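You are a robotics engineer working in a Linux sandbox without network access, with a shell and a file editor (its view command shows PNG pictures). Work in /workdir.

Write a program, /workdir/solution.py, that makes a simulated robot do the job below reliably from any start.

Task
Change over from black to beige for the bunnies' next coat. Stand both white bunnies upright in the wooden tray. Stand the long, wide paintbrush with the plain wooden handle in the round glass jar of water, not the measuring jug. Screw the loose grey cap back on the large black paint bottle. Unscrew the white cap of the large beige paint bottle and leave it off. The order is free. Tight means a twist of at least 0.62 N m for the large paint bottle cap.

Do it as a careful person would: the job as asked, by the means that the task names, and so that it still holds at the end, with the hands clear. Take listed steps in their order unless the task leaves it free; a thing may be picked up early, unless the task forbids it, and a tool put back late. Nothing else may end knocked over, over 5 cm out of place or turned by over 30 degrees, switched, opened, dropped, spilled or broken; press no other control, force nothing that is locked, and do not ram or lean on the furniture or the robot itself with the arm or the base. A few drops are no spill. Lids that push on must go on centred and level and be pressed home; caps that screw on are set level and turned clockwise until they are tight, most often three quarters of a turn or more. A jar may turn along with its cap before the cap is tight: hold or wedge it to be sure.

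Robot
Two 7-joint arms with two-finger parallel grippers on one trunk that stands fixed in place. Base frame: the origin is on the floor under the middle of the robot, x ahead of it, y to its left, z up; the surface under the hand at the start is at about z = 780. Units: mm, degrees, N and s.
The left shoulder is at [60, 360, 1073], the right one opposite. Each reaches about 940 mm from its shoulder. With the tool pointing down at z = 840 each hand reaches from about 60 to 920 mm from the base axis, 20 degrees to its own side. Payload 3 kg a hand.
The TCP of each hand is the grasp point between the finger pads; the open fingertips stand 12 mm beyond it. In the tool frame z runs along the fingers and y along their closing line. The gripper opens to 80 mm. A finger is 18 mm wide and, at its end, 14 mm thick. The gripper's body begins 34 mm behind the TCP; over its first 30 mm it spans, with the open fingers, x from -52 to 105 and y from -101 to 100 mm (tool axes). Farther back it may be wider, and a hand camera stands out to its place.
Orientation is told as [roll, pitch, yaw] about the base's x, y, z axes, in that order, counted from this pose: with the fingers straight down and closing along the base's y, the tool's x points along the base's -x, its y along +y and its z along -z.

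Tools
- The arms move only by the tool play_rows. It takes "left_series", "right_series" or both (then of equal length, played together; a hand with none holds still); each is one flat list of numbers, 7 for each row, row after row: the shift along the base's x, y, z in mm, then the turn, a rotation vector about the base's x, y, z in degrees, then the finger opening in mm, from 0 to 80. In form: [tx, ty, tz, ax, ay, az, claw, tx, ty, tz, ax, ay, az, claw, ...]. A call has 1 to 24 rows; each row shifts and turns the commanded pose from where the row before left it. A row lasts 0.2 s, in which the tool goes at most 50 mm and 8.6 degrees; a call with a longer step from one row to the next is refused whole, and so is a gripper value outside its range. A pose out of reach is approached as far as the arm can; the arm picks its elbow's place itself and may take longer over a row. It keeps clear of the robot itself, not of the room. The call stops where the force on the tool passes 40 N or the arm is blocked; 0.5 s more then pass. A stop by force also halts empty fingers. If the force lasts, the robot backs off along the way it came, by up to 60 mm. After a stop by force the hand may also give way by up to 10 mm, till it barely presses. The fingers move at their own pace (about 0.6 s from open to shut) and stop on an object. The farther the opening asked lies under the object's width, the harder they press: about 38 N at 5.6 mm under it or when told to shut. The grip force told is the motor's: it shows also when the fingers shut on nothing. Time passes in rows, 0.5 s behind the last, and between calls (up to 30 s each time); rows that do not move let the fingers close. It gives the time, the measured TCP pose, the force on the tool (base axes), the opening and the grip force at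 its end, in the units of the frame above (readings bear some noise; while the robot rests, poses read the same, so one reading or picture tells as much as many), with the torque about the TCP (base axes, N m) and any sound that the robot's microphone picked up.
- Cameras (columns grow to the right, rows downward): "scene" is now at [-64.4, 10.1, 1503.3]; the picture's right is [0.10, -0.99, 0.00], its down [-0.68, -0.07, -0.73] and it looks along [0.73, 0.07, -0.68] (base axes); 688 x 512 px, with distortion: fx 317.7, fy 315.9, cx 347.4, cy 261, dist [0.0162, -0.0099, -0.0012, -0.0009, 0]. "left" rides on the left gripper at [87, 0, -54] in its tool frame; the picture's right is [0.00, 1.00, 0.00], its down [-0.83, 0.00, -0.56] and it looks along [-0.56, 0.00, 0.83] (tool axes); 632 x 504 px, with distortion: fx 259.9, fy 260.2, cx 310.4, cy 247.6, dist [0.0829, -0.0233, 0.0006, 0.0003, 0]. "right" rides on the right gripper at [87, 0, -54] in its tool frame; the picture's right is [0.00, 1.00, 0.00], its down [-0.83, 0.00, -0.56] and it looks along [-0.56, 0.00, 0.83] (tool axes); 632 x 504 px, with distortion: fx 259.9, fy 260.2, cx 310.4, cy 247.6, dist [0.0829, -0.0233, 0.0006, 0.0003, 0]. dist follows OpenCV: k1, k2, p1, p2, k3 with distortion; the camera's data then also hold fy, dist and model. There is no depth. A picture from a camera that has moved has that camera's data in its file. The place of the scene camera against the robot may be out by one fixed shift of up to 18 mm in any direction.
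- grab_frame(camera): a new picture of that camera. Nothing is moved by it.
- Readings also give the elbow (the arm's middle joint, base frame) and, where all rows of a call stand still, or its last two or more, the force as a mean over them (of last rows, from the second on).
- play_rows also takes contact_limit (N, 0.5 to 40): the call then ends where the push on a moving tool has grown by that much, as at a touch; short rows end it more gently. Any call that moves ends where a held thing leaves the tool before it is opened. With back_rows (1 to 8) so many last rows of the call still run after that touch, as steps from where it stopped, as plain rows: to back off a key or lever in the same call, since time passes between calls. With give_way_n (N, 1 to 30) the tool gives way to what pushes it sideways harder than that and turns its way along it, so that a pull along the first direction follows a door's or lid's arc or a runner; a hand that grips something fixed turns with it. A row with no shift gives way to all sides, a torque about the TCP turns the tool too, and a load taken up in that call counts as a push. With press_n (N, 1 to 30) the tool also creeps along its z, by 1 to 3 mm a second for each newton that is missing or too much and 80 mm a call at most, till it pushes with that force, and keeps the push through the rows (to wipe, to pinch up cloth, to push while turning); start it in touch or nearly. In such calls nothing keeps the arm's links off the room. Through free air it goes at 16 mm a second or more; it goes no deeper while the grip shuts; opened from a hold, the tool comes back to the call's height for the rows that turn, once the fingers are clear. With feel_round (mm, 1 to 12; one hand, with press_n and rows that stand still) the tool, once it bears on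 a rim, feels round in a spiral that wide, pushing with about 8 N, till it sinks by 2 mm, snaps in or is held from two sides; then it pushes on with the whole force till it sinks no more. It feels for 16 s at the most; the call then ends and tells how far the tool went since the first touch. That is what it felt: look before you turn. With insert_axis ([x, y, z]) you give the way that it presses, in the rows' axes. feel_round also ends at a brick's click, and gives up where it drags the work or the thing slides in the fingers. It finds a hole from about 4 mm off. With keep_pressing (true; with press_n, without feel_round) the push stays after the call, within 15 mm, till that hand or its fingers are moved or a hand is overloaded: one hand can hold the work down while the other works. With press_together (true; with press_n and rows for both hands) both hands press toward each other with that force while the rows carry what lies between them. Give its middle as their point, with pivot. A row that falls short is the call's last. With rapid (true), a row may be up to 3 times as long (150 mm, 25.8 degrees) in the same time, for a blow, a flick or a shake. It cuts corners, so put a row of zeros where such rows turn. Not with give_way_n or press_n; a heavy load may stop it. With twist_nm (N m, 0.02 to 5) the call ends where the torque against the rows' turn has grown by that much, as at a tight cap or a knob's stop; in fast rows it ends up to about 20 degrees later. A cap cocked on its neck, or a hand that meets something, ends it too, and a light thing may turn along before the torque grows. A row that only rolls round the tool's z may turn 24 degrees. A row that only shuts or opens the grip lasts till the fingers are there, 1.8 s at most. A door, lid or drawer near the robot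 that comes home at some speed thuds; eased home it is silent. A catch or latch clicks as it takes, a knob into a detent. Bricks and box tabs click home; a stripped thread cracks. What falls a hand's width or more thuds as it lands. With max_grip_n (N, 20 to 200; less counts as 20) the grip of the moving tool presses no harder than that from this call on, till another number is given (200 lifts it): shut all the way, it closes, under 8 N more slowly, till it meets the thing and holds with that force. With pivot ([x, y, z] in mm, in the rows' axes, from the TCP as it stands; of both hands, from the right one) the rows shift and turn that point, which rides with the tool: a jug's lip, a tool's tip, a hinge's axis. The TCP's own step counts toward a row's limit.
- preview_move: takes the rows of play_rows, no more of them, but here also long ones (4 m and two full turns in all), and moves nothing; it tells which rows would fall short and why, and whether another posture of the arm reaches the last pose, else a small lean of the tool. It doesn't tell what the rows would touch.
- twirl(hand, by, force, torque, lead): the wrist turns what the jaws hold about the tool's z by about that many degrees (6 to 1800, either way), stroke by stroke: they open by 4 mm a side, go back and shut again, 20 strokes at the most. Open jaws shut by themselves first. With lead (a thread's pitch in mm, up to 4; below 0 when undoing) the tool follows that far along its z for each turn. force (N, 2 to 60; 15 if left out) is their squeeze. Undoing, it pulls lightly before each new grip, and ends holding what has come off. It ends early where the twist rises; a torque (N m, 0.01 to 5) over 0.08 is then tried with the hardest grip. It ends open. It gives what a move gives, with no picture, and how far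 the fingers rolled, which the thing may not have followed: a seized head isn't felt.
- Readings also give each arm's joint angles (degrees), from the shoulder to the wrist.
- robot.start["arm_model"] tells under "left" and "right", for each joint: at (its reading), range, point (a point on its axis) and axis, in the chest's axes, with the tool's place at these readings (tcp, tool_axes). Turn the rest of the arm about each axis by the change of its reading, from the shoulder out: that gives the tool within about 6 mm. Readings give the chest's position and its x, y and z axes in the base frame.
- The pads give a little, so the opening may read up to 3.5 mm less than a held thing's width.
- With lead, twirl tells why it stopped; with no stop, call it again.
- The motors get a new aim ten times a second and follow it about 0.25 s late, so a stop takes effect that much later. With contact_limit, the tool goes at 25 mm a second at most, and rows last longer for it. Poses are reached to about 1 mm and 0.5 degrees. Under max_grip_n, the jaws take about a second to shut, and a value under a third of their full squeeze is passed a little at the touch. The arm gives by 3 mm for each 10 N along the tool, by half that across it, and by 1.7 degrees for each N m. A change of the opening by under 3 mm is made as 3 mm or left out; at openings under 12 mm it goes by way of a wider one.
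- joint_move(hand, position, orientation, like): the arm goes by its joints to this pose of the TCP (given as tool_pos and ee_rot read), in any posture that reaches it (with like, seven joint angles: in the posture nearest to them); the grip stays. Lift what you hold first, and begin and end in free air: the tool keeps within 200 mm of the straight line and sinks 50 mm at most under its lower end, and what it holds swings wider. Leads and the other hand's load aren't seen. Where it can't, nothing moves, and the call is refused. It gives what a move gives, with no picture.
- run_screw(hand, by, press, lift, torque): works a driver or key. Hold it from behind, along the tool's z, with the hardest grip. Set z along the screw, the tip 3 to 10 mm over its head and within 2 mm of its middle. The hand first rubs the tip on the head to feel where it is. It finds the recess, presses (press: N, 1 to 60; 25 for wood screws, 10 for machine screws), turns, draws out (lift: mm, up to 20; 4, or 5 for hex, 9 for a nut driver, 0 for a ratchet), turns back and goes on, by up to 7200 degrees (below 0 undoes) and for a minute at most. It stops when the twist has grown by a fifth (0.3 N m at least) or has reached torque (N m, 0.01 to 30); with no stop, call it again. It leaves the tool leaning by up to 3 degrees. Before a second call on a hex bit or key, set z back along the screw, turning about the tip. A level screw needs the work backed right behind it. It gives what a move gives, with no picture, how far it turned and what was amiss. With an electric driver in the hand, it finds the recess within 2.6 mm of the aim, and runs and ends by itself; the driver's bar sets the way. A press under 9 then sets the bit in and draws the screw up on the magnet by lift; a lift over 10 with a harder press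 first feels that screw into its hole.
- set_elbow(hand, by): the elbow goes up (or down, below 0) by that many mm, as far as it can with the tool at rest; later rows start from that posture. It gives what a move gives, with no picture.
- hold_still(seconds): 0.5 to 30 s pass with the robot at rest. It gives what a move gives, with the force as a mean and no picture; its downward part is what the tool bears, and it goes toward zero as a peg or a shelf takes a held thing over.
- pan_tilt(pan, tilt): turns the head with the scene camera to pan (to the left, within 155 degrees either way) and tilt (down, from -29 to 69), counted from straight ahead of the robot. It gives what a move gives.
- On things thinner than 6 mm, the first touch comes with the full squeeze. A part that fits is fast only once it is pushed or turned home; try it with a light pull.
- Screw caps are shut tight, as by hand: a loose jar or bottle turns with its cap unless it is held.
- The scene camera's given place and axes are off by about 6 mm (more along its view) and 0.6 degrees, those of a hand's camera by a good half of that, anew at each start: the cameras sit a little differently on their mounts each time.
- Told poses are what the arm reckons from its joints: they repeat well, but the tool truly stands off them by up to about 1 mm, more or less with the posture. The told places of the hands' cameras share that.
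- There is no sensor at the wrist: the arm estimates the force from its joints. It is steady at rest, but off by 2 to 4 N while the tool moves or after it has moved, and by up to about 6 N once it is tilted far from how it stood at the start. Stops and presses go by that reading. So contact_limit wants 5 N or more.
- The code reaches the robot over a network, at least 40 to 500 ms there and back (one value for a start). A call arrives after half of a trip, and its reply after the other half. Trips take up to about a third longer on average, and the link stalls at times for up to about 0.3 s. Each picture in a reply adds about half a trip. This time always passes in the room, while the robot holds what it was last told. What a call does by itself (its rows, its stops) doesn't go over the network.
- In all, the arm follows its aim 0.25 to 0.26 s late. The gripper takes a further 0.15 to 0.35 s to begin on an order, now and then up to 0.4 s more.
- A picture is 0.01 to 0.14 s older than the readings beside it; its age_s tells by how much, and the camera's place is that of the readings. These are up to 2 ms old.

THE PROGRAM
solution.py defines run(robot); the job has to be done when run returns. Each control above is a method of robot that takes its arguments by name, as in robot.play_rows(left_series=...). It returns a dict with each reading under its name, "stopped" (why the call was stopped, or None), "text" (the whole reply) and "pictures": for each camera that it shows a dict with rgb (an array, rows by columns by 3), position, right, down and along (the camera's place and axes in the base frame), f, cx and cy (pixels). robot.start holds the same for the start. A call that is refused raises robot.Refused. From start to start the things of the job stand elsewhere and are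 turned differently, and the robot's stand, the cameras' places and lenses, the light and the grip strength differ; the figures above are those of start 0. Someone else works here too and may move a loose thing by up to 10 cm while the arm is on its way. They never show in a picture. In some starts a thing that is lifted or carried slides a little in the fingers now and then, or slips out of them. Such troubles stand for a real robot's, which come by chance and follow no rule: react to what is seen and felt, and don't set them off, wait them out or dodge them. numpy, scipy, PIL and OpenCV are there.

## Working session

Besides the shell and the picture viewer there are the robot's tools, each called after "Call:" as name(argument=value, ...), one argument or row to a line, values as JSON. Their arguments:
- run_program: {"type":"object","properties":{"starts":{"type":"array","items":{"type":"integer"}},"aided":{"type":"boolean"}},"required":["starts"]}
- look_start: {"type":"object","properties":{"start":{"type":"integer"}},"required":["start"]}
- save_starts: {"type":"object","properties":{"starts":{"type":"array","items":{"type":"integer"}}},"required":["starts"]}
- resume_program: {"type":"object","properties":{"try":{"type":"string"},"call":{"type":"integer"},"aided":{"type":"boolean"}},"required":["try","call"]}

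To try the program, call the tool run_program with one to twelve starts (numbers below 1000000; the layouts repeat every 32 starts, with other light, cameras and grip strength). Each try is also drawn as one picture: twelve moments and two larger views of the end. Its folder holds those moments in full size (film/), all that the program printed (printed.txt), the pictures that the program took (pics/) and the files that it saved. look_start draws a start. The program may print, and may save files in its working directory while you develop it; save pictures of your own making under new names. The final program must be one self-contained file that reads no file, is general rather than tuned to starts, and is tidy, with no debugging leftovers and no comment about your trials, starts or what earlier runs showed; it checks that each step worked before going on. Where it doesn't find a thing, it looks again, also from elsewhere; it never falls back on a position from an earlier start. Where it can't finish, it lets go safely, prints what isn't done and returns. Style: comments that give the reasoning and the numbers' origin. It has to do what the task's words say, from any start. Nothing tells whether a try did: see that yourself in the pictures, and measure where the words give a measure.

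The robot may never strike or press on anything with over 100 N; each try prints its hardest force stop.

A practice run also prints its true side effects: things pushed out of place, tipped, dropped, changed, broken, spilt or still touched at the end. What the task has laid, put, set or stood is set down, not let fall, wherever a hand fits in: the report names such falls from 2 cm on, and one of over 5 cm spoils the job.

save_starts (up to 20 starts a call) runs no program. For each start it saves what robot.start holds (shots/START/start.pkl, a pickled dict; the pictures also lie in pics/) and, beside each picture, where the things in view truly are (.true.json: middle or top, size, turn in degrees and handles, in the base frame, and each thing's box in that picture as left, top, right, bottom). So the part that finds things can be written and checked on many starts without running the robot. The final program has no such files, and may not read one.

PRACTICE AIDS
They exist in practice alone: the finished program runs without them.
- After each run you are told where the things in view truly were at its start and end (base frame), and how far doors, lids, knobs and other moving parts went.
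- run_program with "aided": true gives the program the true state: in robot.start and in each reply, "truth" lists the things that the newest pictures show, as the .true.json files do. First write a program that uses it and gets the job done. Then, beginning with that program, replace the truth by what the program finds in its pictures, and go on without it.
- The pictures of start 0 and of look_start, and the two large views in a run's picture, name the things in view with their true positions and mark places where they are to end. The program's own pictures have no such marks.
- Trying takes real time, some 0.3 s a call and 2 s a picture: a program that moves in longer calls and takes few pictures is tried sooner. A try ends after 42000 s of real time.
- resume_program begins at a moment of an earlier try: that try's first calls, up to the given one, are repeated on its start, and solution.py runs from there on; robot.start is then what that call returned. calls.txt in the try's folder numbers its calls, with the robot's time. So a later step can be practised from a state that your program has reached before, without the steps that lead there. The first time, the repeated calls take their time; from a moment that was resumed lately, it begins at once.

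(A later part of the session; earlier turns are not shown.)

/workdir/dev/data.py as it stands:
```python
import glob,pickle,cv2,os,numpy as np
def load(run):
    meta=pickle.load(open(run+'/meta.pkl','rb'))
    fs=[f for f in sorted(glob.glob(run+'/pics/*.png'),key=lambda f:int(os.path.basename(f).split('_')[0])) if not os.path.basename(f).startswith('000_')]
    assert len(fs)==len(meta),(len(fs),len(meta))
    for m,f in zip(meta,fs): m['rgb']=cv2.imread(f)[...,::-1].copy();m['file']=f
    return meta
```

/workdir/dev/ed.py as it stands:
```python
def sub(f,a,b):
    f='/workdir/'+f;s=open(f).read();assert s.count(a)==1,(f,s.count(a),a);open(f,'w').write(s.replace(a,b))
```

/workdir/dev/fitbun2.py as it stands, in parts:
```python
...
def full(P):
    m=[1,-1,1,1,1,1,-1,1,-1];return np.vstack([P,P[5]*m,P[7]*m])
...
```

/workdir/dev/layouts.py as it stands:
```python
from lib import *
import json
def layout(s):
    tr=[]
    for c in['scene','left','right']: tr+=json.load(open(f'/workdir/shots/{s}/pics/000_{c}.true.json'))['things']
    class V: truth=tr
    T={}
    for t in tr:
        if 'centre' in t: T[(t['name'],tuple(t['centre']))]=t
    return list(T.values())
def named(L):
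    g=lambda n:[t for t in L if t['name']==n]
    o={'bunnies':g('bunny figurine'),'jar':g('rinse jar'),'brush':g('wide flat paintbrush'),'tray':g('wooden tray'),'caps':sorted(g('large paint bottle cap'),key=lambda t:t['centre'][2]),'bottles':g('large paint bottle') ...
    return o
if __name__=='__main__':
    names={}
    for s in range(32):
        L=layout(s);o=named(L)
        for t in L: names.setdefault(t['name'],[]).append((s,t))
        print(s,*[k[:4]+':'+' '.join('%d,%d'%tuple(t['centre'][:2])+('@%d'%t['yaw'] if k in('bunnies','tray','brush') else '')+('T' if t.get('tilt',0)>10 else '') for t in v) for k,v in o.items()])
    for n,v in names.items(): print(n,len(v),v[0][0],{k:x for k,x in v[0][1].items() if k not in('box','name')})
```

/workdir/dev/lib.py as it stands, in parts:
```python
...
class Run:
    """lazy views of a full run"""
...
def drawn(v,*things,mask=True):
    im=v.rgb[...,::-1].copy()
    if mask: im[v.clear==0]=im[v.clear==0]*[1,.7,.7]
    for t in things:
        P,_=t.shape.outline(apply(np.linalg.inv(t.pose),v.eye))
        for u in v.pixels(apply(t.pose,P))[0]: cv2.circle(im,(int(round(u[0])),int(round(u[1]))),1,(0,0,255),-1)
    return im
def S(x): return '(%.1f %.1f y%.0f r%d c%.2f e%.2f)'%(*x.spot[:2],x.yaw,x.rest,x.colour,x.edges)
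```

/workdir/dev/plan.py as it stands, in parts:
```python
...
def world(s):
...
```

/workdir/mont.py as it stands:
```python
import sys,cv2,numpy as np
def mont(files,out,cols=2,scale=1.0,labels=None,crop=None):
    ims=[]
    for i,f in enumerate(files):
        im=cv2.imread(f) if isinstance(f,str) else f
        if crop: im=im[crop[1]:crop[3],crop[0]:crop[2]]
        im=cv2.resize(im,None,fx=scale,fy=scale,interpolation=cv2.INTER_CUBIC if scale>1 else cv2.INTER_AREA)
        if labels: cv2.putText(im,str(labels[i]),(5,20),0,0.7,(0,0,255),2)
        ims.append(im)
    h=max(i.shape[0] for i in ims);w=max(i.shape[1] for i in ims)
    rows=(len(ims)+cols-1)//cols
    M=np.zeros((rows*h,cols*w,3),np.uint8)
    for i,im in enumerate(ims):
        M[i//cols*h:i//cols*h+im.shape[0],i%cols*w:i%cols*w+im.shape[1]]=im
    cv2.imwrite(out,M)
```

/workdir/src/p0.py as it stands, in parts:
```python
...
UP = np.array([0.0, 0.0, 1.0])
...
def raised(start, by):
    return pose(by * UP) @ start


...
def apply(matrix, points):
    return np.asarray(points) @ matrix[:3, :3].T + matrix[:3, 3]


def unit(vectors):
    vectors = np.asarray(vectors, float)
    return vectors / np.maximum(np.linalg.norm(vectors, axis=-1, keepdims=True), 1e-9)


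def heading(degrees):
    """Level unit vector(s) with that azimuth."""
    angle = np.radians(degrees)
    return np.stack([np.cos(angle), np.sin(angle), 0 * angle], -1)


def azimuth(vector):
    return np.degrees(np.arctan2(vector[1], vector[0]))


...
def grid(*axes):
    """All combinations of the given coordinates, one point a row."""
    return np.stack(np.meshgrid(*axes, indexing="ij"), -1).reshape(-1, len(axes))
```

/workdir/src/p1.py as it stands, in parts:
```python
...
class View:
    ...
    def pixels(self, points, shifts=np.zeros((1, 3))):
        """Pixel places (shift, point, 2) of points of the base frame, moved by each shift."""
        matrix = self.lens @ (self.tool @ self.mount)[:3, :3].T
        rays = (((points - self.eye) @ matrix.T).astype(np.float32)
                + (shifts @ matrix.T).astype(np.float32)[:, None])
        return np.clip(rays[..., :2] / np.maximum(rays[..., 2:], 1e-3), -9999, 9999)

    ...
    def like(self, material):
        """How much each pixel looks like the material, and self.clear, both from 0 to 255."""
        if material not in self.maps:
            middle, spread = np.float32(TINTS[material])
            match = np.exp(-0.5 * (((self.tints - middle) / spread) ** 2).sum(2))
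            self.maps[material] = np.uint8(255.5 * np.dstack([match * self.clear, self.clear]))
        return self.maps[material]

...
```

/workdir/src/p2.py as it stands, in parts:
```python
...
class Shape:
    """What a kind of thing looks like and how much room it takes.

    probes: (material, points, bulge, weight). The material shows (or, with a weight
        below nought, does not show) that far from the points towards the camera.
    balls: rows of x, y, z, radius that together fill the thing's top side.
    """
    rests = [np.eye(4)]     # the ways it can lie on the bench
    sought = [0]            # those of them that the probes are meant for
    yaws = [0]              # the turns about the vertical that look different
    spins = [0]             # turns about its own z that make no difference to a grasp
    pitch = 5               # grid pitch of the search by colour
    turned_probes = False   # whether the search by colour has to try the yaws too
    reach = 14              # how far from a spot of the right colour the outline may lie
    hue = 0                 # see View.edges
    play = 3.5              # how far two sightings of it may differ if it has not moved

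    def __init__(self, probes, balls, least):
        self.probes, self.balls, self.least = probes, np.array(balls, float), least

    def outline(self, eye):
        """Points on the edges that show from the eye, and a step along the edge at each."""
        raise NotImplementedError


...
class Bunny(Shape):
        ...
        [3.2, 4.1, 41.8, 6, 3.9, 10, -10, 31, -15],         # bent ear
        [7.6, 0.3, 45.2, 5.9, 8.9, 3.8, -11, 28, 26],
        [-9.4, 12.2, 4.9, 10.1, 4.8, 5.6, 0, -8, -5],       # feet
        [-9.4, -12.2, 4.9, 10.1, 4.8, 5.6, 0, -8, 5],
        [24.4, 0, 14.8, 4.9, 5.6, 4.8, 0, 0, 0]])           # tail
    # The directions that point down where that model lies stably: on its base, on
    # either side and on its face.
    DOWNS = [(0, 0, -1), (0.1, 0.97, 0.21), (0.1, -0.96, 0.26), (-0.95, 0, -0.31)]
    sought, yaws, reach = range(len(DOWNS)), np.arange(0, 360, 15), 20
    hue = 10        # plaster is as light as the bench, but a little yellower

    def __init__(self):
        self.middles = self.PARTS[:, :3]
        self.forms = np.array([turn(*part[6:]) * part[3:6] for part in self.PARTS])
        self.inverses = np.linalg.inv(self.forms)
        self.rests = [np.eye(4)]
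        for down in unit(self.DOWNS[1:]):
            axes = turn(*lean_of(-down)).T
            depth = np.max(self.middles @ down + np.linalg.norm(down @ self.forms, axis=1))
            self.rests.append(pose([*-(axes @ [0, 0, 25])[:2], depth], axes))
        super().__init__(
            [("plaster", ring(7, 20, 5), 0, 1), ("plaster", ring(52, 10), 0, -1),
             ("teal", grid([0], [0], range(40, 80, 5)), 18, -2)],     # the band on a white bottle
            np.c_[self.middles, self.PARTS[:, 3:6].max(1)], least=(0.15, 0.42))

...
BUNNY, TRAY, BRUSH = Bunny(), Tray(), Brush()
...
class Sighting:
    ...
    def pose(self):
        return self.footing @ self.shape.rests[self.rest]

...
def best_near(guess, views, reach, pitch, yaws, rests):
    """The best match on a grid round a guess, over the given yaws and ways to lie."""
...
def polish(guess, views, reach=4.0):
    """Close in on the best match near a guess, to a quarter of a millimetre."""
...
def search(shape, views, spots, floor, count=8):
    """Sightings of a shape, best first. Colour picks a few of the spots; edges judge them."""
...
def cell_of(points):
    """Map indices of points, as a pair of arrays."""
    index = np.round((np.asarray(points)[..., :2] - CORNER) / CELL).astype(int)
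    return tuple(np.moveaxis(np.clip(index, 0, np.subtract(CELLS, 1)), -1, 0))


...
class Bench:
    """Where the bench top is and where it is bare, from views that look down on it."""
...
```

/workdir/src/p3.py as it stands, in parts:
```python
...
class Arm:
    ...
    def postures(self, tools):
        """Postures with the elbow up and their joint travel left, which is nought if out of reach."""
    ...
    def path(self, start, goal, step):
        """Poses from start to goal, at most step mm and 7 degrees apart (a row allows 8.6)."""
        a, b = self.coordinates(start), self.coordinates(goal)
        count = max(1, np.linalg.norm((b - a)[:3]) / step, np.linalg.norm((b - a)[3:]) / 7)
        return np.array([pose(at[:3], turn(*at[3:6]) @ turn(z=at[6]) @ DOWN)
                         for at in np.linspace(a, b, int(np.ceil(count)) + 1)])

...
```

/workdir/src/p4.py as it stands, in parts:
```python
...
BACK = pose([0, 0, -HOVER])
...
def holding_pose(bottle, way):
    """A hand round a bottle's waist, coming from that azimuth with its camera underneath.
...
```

```bash
cd /workdir && python - <<'E'
import sys; sys.path.insert(0,'dev')
from lib import *
R=Run('036_start172')
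ims=[];tin=[]
for i in (32,33,34):
    v=R[i];u=v.pixels(np.array([[452,251,804.]]))[0,0].astype(int)
    c=lambda im:cv2.resize(im[u[1]-60:u[1]+60,u[0]-60:u[0]+60],None,fx=3.3,fy=3.3,interpolation=cv2.INTER_CUBIC)
    ims.append(c(v.rgb[...,::-1]));tin.append(c(np.dstack([v.like('plaster')[...,0]]*3)))
cv2.imwrite('v/a.png',np.vstack([np.hstack(ims),np.hstack(tin)]))
E
grep -h -B3 -A3 "TROUBLE the load sl" runs/02[1-7]*/log.txt runs/03[16]*/log.txt | grep -v "find\|  at " | cut -c1-130
```

```text
 110.4 still first bunny True
 116.1   grip left 25.5 F 40.4 T 0.03
 118.0       TRUE bunny figurine 566 294 835 yaw -175.0 tilt 0
 118.0 TROUBLE the load slipped out of the left hand
 119.4       TRUE bunny figurine 549 345 794 yaw -91.0 tilt 101
 119.4    stop left 578.1 295.7 866.5 0.1 0.0 -0.0 -169.9 | stopped in row 4 (left hand): the held thing left the tool; the comman
--
 238.4       TRUE bunny figurine 676 95 810 yaw -45.0 tilt 1
 238.4   grip left 25.8 F 41.1 T 0.14
 240.3       TRUE bunny figurine 675 95 835 yaw -45.0 tilt 1
 240.3 TROUBLE the load slipped out of the left hand
 241.9       TRUE bunny figurine 647 69 792 yaw 23.0 tilt 103
 241.9    stop left 663.8 106.7 913.9 -11.1 -10.1 0.0 -47.7 | stopped in row 6 (left hand): the held thing left the tool; the comm
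--
 219.4 still first bunny True
 226.2   grip left 25.5 F 44.3 T 0.08
 226.2 TROUBLE the load slid half out of the left hand
 228.5       TRUE bunny figurine 770 299 810 yaw -22.0 tilt 1
 230.2       TRUE bunny figurine 770 299 853 yaw -22.0 tilt 1
 234.5       TRUE bunny figurine 770 299 817 yaw -22.0 tilt 1
--
 127.2 still second bunny True
 133.8   grip left 25.5 F 43.2 T 0.15
 135.9       TRUE bunny figurine 538 135 835 yaw -173.0 tilt 0
 135.9 TROUBLE the load slipped out of the left hand
 137.3       TRUE bunny figurine 523 178 793 yaw -104.0 tilt 105
 137.3    stop left 550.4 138.8 878.0 -3.4 14.6 0.0 -166.4 | stopped in row 4 (left hand): the held thing left the tool; the comma
--
 276.9   grip left 25.5 F 43.2 T 0.01
 279.0       TRUE bunny figurine 584 -27 834 yaw 32.0 tilt 0
 280.7       TRUE bunny figurine 584 -27 879 yaw 32.0 tilt 0
 280.7 TROUBLE the load slipped out of the left hand
 282.2       TRUE bunny figurine 589 -16 793 yaw 111.0 tilt 103
 282.2    stop left 515.0 43.4 878.7 -14.2 25.1 0.0 28.8 | stopped in row 5 (left hand): the held thing left the tool; the command
--
 191.8       TRUE bunny figurine 671 131 818 yaw -40.0 tilt 102
 194.1       TRUE bunny figurine 672 131 861 yaw -37.0 tilt 99
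 194.1   SLID BUNNY 2 -3 -2 -6 opening 48.2 of 49.0
 194.1 TROUBLE the load slid half out of the left hand
 197.9       TRUE bunny figurine 420 116 871 yaw -79.0 tilt 32
 197.9   SLID BUNNY -4 -8 -1 12 opening 40.6 of 40.6
 201.7       TRUE bunny figurine 681 130 851 yaw -23.0 tilt 95
--
 922.2 still brush True
 928.5   grip right 7.8 F 43.1 T 0.0
 930.6       TRUE wide flat paintbrush 535 -256 810 yaw 82.0 tilt 1
 930.6 TROUBLE the load slipped out of the right hand
 932.3       TRUE wide flat paintbrush 534 -269 786 yaw 81.0 tilt 9
 932.3    stop right 530.4 -290.7 854.2 0.0 0.1 -0.0 82.4 | stopped in row 4 (right hand): the held thing left the tool; the comma
--
 286.6 still grey cap True
 292.7   grip right 51.1 F 43.5 T 0.01
 294.9       TRUE large paint bottle cap 570 -200 817 yaw -90.0 tilt 0
 294.9 TROUBLE the load slid half out of the right hand
 296.5       TRUE large paint bottle cap 553 -294 792 yaw 71.0 tilt 180
 296.5    stop right 569.5 -201.8 916.9 -0.2 -0.3 0.0 -0.1 | stopped in row 5 (right hand): the held thing left the tool; the comm
 296.5 TROUBLE the load slipped out of the right hand
--
 166.1 still second bunny True
 171.8   grip left 25.4 F 44.8 T 0.13
 173.8       TRUE bunny figurine 621 352 835 yaw 141.0 tilt 0
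 173.8 TROUBLE the load slipped out of the left hand
 175.3       TRUE bunny figurine 663 377 792 yaw -175.0 tilt 104
 175.3    stop left 630.5 344.8 878.2 8.4 12.6 -0.0 -34.0 | stopped in row 4 (left hand): the held thing left the tool; the comman
--
 510.1 still grey cap True
 515.5   grip right 51.2 F 45.0 T 0.04
 517.5       TRUE large paint bottle cap 420 -49 816 yaw -90.0 tilt 0
 517.5 TROUBLE the load slid half out of the right hand
 518.9       TRUE large paint bottle cap 422 -52 792 yaw -91.0 tilt 0
 518.9    stop right 419.1 -49.1 924.1 0.1 0.0 -0.0 0.1 | stopped in row 5 (right hand): the held thing left the tool; the command
 518.9 TROUBLE the load slipped out of the right hand
--
 641.2   grip right 7.2 F 42.2 T 0.11
 643.2       TRUE wide flat paintbrush 652 -330 810 yaw 83.0 tilt 59
 643.2   SLID BRUSH -1 1 0 59 opening 7.2 of 7.2
 643.2 TROUBLE the load slipped out of the right hand
 644.6       TRUE wide flat paintbrush 642 -334 785 yaw 85.0 tilt 46
 644.6    stop right 648.7 -366.3 854.0 0.2 0.2 -0.0 83.5 | stopped in row 4 (right hand): the held thing left the tool; the comma
 645.8       TRUE wide flat paintbrush 641 -333 785 yaw 85.0 tilt 62
--
 160.7 still second bunny True
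 167.0   grip left 25.5 F 42.6 T -0.03
 167.0 TROUBLE the load slid half out of the left hand
 169.1       TRUE bunny figurine 751 100 810 yaw 83.0 tilt 2
 169.1   SLID BUNNY -16 -1 25 2 opening 16.8 of 16.8
 170.7    stop left 751.2 104.5 834.4 0.0 -0.0 0.0 -82.4 | stopped in row 4 (left hand): the force on the tool changed by as much 
--
 680.9       TRUE large paint bottle cap 480 40 936 yaw 55.0 tilt 0
 683.2       TRUE large paint bottle cap 480 40 967 yaw 55.0 tilt 0
 684.9       TRUE large paint bottle cap 480 39 996 yaw 55.0 tilt 0
 684.9 TROUBLE the load slid half out of the left hand
 687.1       TRUE large paint bottle cap 452 108 792 yaw 8.0 tilt 0
 687.1    stop left 453.0 119.1 998.2 -0.2 -0.2 0.0 -98.9 | heard: thud stopped in row 9 (left hand): the held thing left the tool
 687.1 TROUBLE the load slipped out of the left hand
--
 836.5 still brush True
 842.3   grip right 8.4 F 42.5 T 0.13
 844.4       TRUE wide flat paintbrush 635 -256 811 yaw 82.0 tilt 1
 844.4 TROUBLE the load slipped out of the right hand
 846.2       TRUE wide flat paintbrush 636 -269 785 yaw 81.0 tilt 37
 846.2    stop right 632.5 -279.9 878.1 -14.8 2.3 0.0 82.4 | stopped in row 5 (right hand): the held thing left the tool; the comm
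--
 287.4 still grey cap True
 293.4   grip right 51.1 F 43.3 T 0.02
 295.5       TRUE large paint bottle cap 570 -200 817 yaw -90.0 tilt 0
 295.5 TROUBLE the load slid half out of the right hand
 297.4       TRUE large paint bottle cap 585 -196 792 yaw -90.0 tilt 0
 297.4    stop right 570.1 -201.4 952.9 0.1 -0.4 0.0 -0.1 | heard: thud stopped in row 6 (right hand): the held thing left the too
 297.4 TROUBLE the load slipped out of the right hand
 318.3    stop right 570.4 -201.0 816.3 0.1 -0.4 0.0 -0.1 | stopped in row 17 (right hand): the force on the tool changed by as mu
--
 284.9 still grey cap True
 290.6   grip right 51.2 F 38.9 T 0.09
 292.7       TRUE large paint bottle cap 470 -200 817 yaw -90.0 tilt 0
 292.7 TROUBLE the load slipped out of the right hand
 294.5       TRUE large paint bottle cap 481 -238 792 yaw -84.0 tilt 0
 294.5    stop right 469.7 -200.9 894.6 -0.1 0.1 0.0 16.0 | stopped in row 4 (right hand): the held thing left the tool; the comma
--
 110.6 still first bunny True
 116.7   grip left 25.6 F 37.2 T -0.06
 116.7 TROUBLE the load slid half out of the left hand
 118.7       TRUE bunny figurine 612 333 810 yaw -94.0 tilt 2
 118.7   SLID BUNNY 10 1 24 2 opening 16.6 of 16.6
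 120.0    stop left 611.5 334.1 834.5 0.4 0.0 -0.0 -83.4 | stopped in row 4 (left hand): the force on the tool changed by as much 
--
 318.2 still grey cap True
 324.6   grip right 51.1 F 41.7 T 0.1
 326.9       TRUE large paint bottle cap 570 -100 817 yaw -90.0 tilt 0
 326.9 TROUBLE the load slipped out of the right hand
 328.6       TRUE large paint bottle cap 580 -91 792 yaw -92.0 tilt 0
 328.6    stop right 566.4 -98.2 916.7 -0.3 -0.3 0.0 128.3 | stopped in row 5 (right hand): the held thing left the tool; the comm
--
 141.3       TRUE bunny figurine 538 137 835 yaw 144.0 tilt 0
 145.1       TRUE bunny figurine 537 136 835 yaw -127.0 tilt 0
 146.7       TRUE bunny figurine 537 135 868 yaw -127.0 tilt 0
 146.7 TROUBLE the load slipped out of the left hand
 148.6       TRUE bunny figurine 452 251 804 yaw -111.0 tilt 73
 148.6    stop left 420.5 233.5 865.4 -9.1 11.4 0.0 -141.3 | stopped in row 7 (left hand): the held thing left the tool; the comma
--
 658.1 still brush True
 664.3   grip right 8.0 F 37.9 T 0.02
 666.4       TRUE wide flat paintbrush 635 -306 811 yaw 82.0 tilt 1
 666.4 TROUBLE the load slipped out of the right hand
 667.9       TRUE wide flat paintbrush 633 -318 785 yaw 81.0 tilt 9
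 667.9    stop right 629.5 -341.4 853.0 -0.4 0.1 0.0 82.0 | stopped in row 4 (right hand): the held thing left the tool; the comma
--
 790.3       TRUE wide flat paintbrush 632 -318 810 yaw 81.0 tilt 9
 790.3   SLID BRUSH -1 -1 -0 9 opening 6.7 of 6.7
 792.0       TRUE wide flat paintbrush 632 -318 846 yaw 81.0 tilt 9
 792.0 TROUBLE the load slipped out of the right hand
 793.8       TRUE wide flat paintbrush 590 -320 785 yaw 62.0 tilt 62
 793.8    stop right 542.0 -386.8 894.5 0.0 -0.0 0.0 53.3 | stopped in row 5 (right hand): the held thing left the tool; the comma
```

View /workdir/v/a.png

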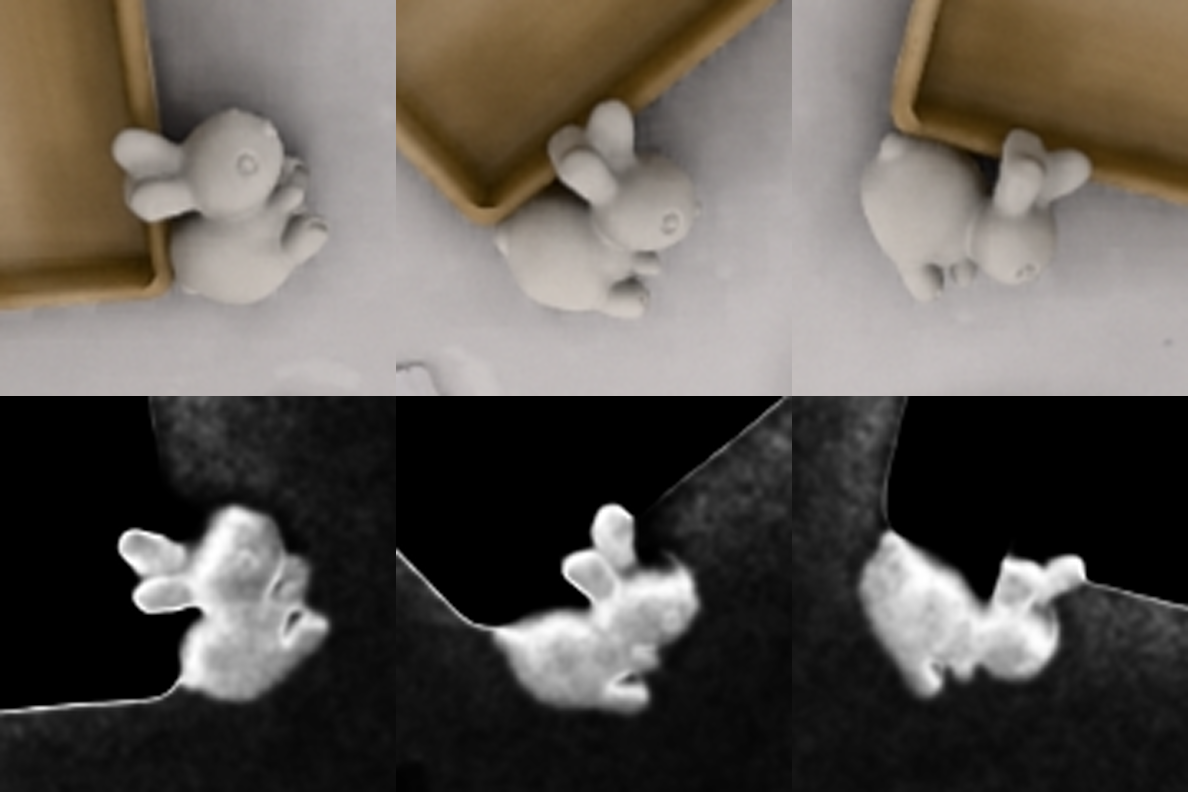

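```bash
cd /workdir && python - <<'E'
import sys; sys.path.insert(0,'dev')
from ed import sub
sub('src/p2.py','''    sought = [0]            # those of them that the probes are meant for
''','''    sought = [0]            # those of them that the probes are meant for
    propped = []            # those of them that take something to lean on
''')
sub('src/p2.py','''    sought, yaws, reach = range(len(DOWNS)), np.arange(0, 360, 15), 20
''','''    sought, propped = range(len(DOWNS)), range(len(DOWNS), 200)
    yaws, reach = np.arange(0, 360, 15), 20
''')
sub('src/p2.py','''        for down in unit(self.DOWNS[1:]):
''','''        for down in [*unit(self.DOWNS[1:]), *directions(len(self.propped))]:
''')
sub('src/p0.py','''def azimuth(vector):
''','''def directions(count):
    """Unit vectors spread evenly over the sphere, on a spiral with the golden angle."""
    z = (2 * np.arange(count)[:, None] + 1) / count - 1
    return heading(137.5 * np.arange(count)) * np.sqrt(1 - z * z) + z * UP


def azimuth(vector):
''')
from lib import *
R=Run('036_start172')
flat=lambda s:np.full(len(s),780.)
for n,c in((32,(460,250)),(35,(812,-413)),(38,(690,820))):
    V=R[n:n+3];st=np.arange(-125,126,5)
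    F=search(BUNNY,V,np.add(c,grid(st,st)),flat,4)
    for f in F:
        t=time.time();p=polish(best_near(f,V,12,2,BUNNY.yaws,BUNNY.propped),V)
        print(n,S(f),S(p),apply(p.pose,[0,0,29.5]),np.degrees(np.arccos(p.pose[2,2])),'%.0fs'%(time.time()-t))
        if n==32 and f is F[0]:
            o=[]
            for v in V:
                u=v.pixels(np.array([[452,251,804.]]))[0,0].astype(int);o.append(cv2.resize(drawn(v,p)[u[1]-60:u[1]+60,u[0]-60:u[0]+60],None,fx=3.3,fy=3.3))
            cv2.imwrite('v/a.png',np.hstack(o))
E
grep -h "inspect .* bunny" runs/02[1-7]*/log.txt runs/03[016]*/log.txt | sed -e 's/.* c\([0-9.]*\) e\([0-9.]*\).*/\1 \2/' | sort -n | awk 'NR%20==1 || NR<8'; echo; grep -h "find .* bunny v[0-9]*+3" runs/02[1-7]*/log.txt runs/03[016]*/log.txt | grep -o "BUNNY([^)]*) err [-0-9.]* [-0-9.]*" | awk '{if ($9*$9+$10*$10>900) print $6,$7,$1,$2,$9,$10}' | sort -r | head -20
```

```text
32 (460.2 251.8 y238 r2 c0.65 e0.31) (457.2 249.0 y254 r74 c0.60 e0.72) [453.22 250.57 804.54] 73.70325121436744 9s
32 (420.5 314.2 y122 r0 c0.16 e0.28) (419.2 316.0 y296 r97 c0.16 e0.29) [416.75 319.74 807.12] 87.36814591992677 9s
32 (364.0 166.2 y205 r0 c0.13 e0.29) (373.0 171.8 y226 r144 c0.20 e0.30) [376.27 174.15 805.35] 115.70091467376028 10s
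35 (734.8 -437.2 y272 r0 c0.12 e0.38) (735.8 -429.8 y269 r4 c0.10 e0.35) [ 735.74 -430.2   816.01] 5.790211352996027 9s
35 (813.5 -392.5 y184 r2 c0.10 e0.20) (804.8 -399.5 y145 r166 c0.22 e0.24) [ 804.16 -396.16  801.94] 131.1599429506676 9s
38 (820.5 818.2 y115 r2 c0.43 e0.34) (816.0 807.2 y242 r162 c0.37 e0.38) [819.51 807.71 799.47] 128.12265167549538 9s
38 (704.0 851.8 y110 r0 c0.36 e0.28) (691.0 858.2 y245 r139 c0.36 e0.34) [691.18 862.4  804.96] 112.49811650083457 9s
38 (808.2 863.5 y100 r0 c0.29 e0.22) (808.0 871.8 y94 r145 c0.29 e0.34) [811.03 874.41 799.17] 116.35154714500395 9s
0.22 0.66
0.30 0.66
0.34 0.86
0.38 0.77
0.39 0.85
0.40 0.75
0.40 0.86
0.44 0.93
0.48 0.86
0.50 0.98
0.53 0.83
0.55 0.86
0.57 0.92
0.59 0.90
0.60 0.95
0.62 0.92
0.64 0.68
0.66 0.59
0.68 0.67
0.71 0.64

c0.32 e0.25) BUNNY(234 439 -94.6 -42.3
c0.30 e0.32) BUNNY(486 271 -105.6 118.0
c0.30 e0.25) BUNNY(516 192 -52.6 -106.1
c0.28 e0.29) BUNNY(692 827 238.5 579.9
c0.28 e0.29) BUNNY(691 827 238.2 580.4
c0.28 e0.29) BUNNY(689 824 236.8 573.0
c0.28 e0.23) BUNNY(524 195 -43.2 -94.5
c0.27 e0.32) BUNNY(707 854 255.0 603.0
c0.27 e0.22) BUNNY(270 570 -54.2 87.6
c0.27 e0.15) BUNNY(455 123 -117.0 5.0
c0.27 e0.12) BUNNY(467 124 -109.6 6.0
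c0.26 e0.24) BUNNY(270 568 -55.5 87.2
c0.25 e0.25) BUNNY(249 412 -106.8 50.9
c0.25 e0.23) BUNNY(248 432 -77.2 -49.0
c0.24 e0.32) BUNNY(312 3 -103.3 -117.2
c0.24 e0.25) BUNNY(404 356 82.0 -10.5
c0.24 e0.20) BUNNY(431 118 78.0 -94.6
c0.24 e0.15) BUNNY(440 109 7.3 -117.2
c0.24 e0.13) BUNNY(464 114 -112.3 -5.0
c0.23 e0.22) BUNNY(524 345 -89.0 12.0
```

View /workdir/v/a.png

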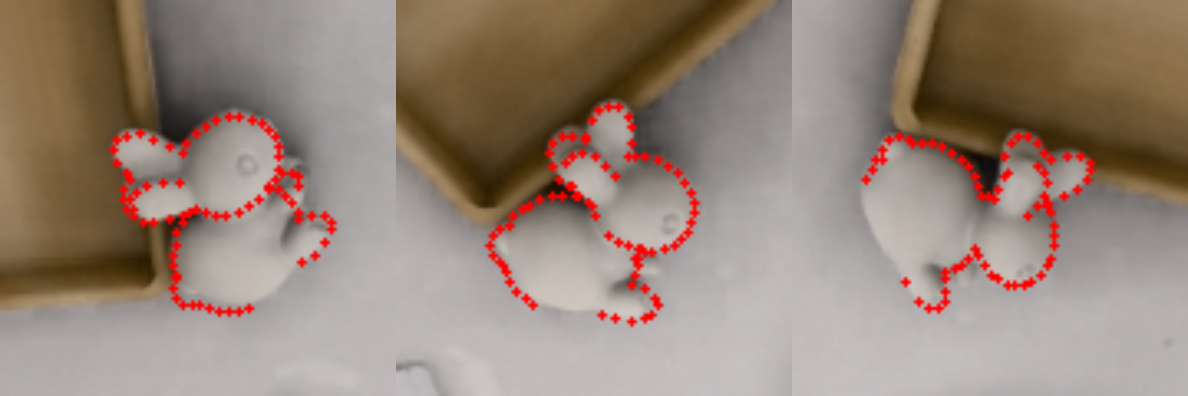

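```bash
cd /workdir && python - <<'E'
import sys; sys.path.insert(0,'dev')
from lib import *
R=Run('036_start171')
o=[]
for n in(0,31,45):
    B=Bench(R[n:n+8]);im=np.dstack([B.bare*200,np.uint8(B.inset>12)*150,B.bare*0]).astype(np.uint8)
    r,c=cell_of([497,571]);cv2.circle(im,(int(c),int(r)),3,(0,0,255),-1);o.append(im[::-1,::-1]);print(B.front)
v=[cv2.resize(R[i].rgb[...,::-1],(376,300)) for i in (0,31,45)]
cv2.imwrite('v/a.png',np.hstack([np.vstack(o),np.vstack(v)]))
E
awk '$2>450 && $2<480' runs/036_start171/calls.txt; grep -A12 "inspect grey cap" runs/036_start171/log.txt | tail -13 | cut -c1-170
```

```text
370.0
370.0
373.0
179 452.6 s play_rows
180 458.7 s play_rows
181 459.7 s play_rows
182 461.4 s joint_move
183 466.7 s play_rows
184 468.1 s play_rows
185 469.8 s play_rows
186 470.9 s play_rows
187 472.8 s play_rows
188 478.1 s play_rows
189 479.7 s joint_move
 584.1 inspect grey cap GREY_CAP(580 -92 780 y0 r0 c0.93 e0.87) err -0.2 -1.0
 589.3   at right 400 -500 1060 0 -0 0 0 q -10 -32 -12 151 -7 61 -16
 601.1   at left 734 59 892 -69 9 0 -98 q 1 52 13 81 68 69 -127
 601.1   find black bottle v59+1 BLACK_OPEN(726 0 780 y0 r0 c0.62 e1.28) err -0.8 -2.8 BLACK_CAPPED(726 0 780 y0 r0 c0.66 e1.15) err -0.8 -2.8
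 601.1 still black bottle True
 607.5   grip left 47.8 F 40.9 T 0.26
 612.0   at right 726 3 1000 0 -0 0 46 q 22 45 11 63 -8 73 -14
 616.0   at right 726 3 1000 0 -0 0 118 q 28 44 2 63 -1 73 -90
 616.0 held BLACK_OPEN(727 2 780 y0 r0 c0.71 e1.30) err 0.0 0.0 82.5 q 5 55 15 78 69 64 -127 ik 1 56 20 79 65 62 -126
 616.0 grasp -7 ('right', '0 0 16', 'cost 0')
 629.9   at right 580 -92 851 0 -0 0 120 q 26 25 1 120 -0 35 -93
 629.9   find grey cap v62+1 GREY_CAP(581 -92 780 y0 r0 c0.78 e0.79) err 0.8 -0.5 GREY_CAP(594 -107 780 y305 r1 c0.82 e0.43) err 6.9 -5.9
 629.9 still grey cap True
```

View /workdir/v/a.png

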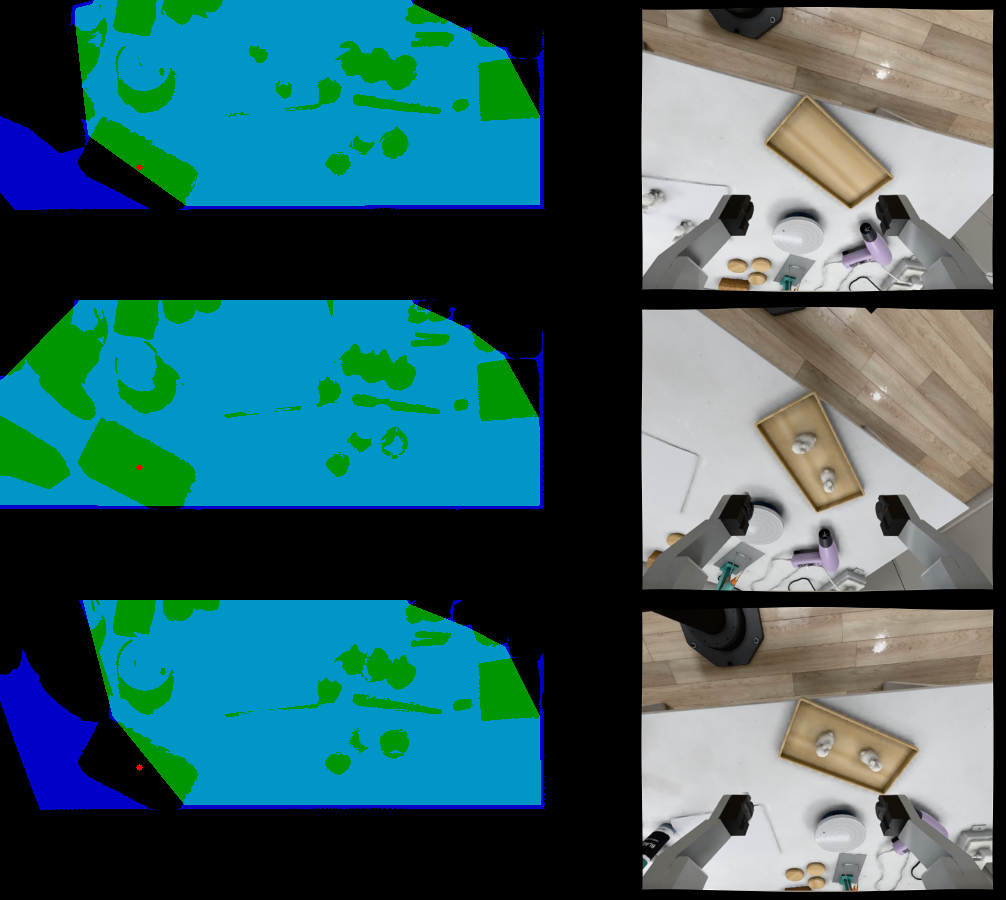

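```bash
cd /workdir && cat > solution.py <<'E'
def run(robot):
    print(robot.start['text'][:1500])
E
```

```text
(no output)
```

Call:
resume_program(
  try="036_start171",
  call=184,
)

```text
start 171: the program ran to its end; ended at 468 s after 0 calls; force stops 0; side effects: none; picture: runs/037_start171/film.png
truly, at the start (base frame, mm): bunny figurine middle [840.0, 209.0, 810.0], turned 27.0 degrees; wooden tray top [497.0, 571.0, 785.0], turned 62.0 degrees; bunny figurine middle [736.0, 132.0, 810.0], turned -7.0 degrees; wide flat paintbrush middle [685.0, -206.0, 785.0], turned 82.0 degrees; rinse jar middle [566.0, -193.0, 828.0], turned -97.0 degrees; large paint bottle middle [727.0, 2.0, 851.0], turned -112.0 degrees; large paint bottle middle [513.0, -27.0, 851.0], turned 28.0 degrees; large paint bottle cap middle [513.0, -27.0, 919.0], turned 28.0 degrees; large paint bottle cap middle [570.0, -100.0, 792.0], turned -90.0 degrees; paint cup middle [775.0, -220.0, 798.0], turned -90.0 degrees; paint cup middle [795.0, -145.0, 798.0], turned -90.0 degrees; banding wheel plate middle [750.0, 545.0, 820.0], turned to 0.0 degrees (shut 0.0, open 360.0); lower palette sheet middle [777.0, 190.0, 780.0], its own corners [[655.0, 326.0, 783.0], [668.0, 61.0, 781.0], [892.0, 59.0, 780.0], [885.0, 340.0, 786.0]], 100% lying open; paint cup middle [813.0, -68.0, 798.0], turned -90.0 degrees; upper palette sheet middle [781.0, 183.0, 781.0], its own corners [[654.0, 320.0, 783.0], [685.0, 37.0, 786.0], [899.0, 46.0, 785.0], [884.0, 338.0, 787.0]], 100% lying open; wooden tray middle [497.0, 571.0, 791.0], turned 62.0 degrees
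truly, at the end (base frame, mm): bunny figurine middle [467.0, 519.0, 815.0], turned 141.0 degrees; wooden tray top [497.0, 571.0, 785.0], turned 62.0 degrees; bunny figurine middle [517.0, 623.0, 815.0], turned -141.0 degrees; wide flat paintbrush middle [685.0, -206.0, 785.0], turned 82.0 degrees; rinse jar middle [566.0, -193.0, 828.0], turned -97.0 degrees; large paint bottle middle [727.0, 3.0, 851.0], turned -112.0 degrees; large paint bottle middle [513.0, -27.0, 851.0], turned 28.0 degrees; paint cup middle [813.0, -68.0, 798.0], turned -90.0 degrees; upper palette sheet middle [781.0, 183.0, 781.0], its own corners [[654.0, 320.0, 783.0], [685.0, 37.0, 786.0], [899.0, 46.0, 785.0], [884.0, 338.0, 787.0]], 100% lying open; lower palette sheet middle [777.0, 190.0, 780.0], its own corners [[655.0, 326.0, 783.0], [668.0, 61.0, 781.0], [892.0, 59.0, 780.0], [885.0, 340.0, 786.0]], 100% lying open; paint cup middle [795.0, -145.0, 798.0], turned -90.0 degrees; large paint bottle cap middle [513.0, -27.0, 919.0], turned 28.0 degrees; large paint bottle cap middle [580.0, -91.0, 792.0], turned -92.0 degrees; paint cup middle [775.0, -220.0, 798.0], turned -90.0 degrees; small paint bottle cap middle [960.0, -265.0, 865.0], turned -76.0 degrees; small paint bottle middle [960.0, -265.0, 823.0], turned -76.0 degrees
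truly, parts that move: banding wheel plate turns from 0 (shut) to 360 (open) degrees: 0 at the start, 0 to 0 on the way, 0 at the end; craft dryer switch slides from 0 (shut) to 12 (open) mm: 0 at the start, 0 to 0 on the way, 0 at the end
time: 468.1
left_tool_pos: [751.4, 52.9, 916.7]
left_ee_rot: [0.7, -70.0, -120.1]
left_ft_force: [-1.1, 2.2, -1.2]
left_torque: [-0.26, 0.17, 0.21]
left_opening: 80.0
left_grip_force: 0.0
left_joint angles: [-2.3, 83.9, 44.2, 27.9, 22.0, 96.2, -107.5]
left_elbow: [383.1, 315.1, 1047.8]
left hand out of reach, approached as far as the arm can: row 1 (row 1: the arm is stretched; short by 25.0 mm and 1.0 degrees)
right_tool_pos: [399.7, -500.9, 1060.3]
right_ee_rot: [0.2, -0.4, 0.2]
right_ft_force: [0.8, 0.5, 0.4]
right_torque: [0.1, -0.05, 0.0]
right_opening: 80.0
right_grip_force: 0.0
right_joint angles: [-9.2, -32.4, -12.7, 151.2, -7.4, 60.5, -16.6]
right_elbow: [-42.9, -362.1, 1383.0]
left joints allow a turn about the tool's z of: [110.0, -230.0]
chest position: [0.0, -0.3, 1073.1]
chest axes: [[1.0, 0.0, 0.0], [0.0, 1.0, 0.0], [0.0, 0.0, 1.0]]
head pan, tilt: [15.9, 39.1]
```

```bash
cd /workdir/dev && python - <<'E'
from plan import *
arms,W,C=world(11);a=arms[0];print(a.chain.low,a.chain.high)
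for way in(52.5,60,67.5,75):
    t=holding_pose(W['black'],way);b=t@BACK
    T=np.array([t,b,raised(b,1010-b[2,3]),raised(b,1040-b[2,3])]);q,m=a.postures(T);print(way,b[:3,3],q[:,3],m)
E
```

```text
[-164.  -99.  -60.    6. -164.  -33. -209.] [164.  99.  60. 174. 164. 179. 119.]
52.5 [761.51  46.97 891.81] [22.88 19.54 18.33 18.33] [0. 0. 0. 0.]
60 [755.34  51.09 891.81] [38.09 31.32 30.08 31.12] [21.85  0.    0.    0.  ]
67.5 [748.69  54.37 891.81] [58.37 53.9  57.58 56.87] [32.86 32.05 43.3  45.21]
75 [741.67  56.75 891.81] [69.92 69.76 72.54 72.09] [38.76 40.47 46.28 47.07]
```

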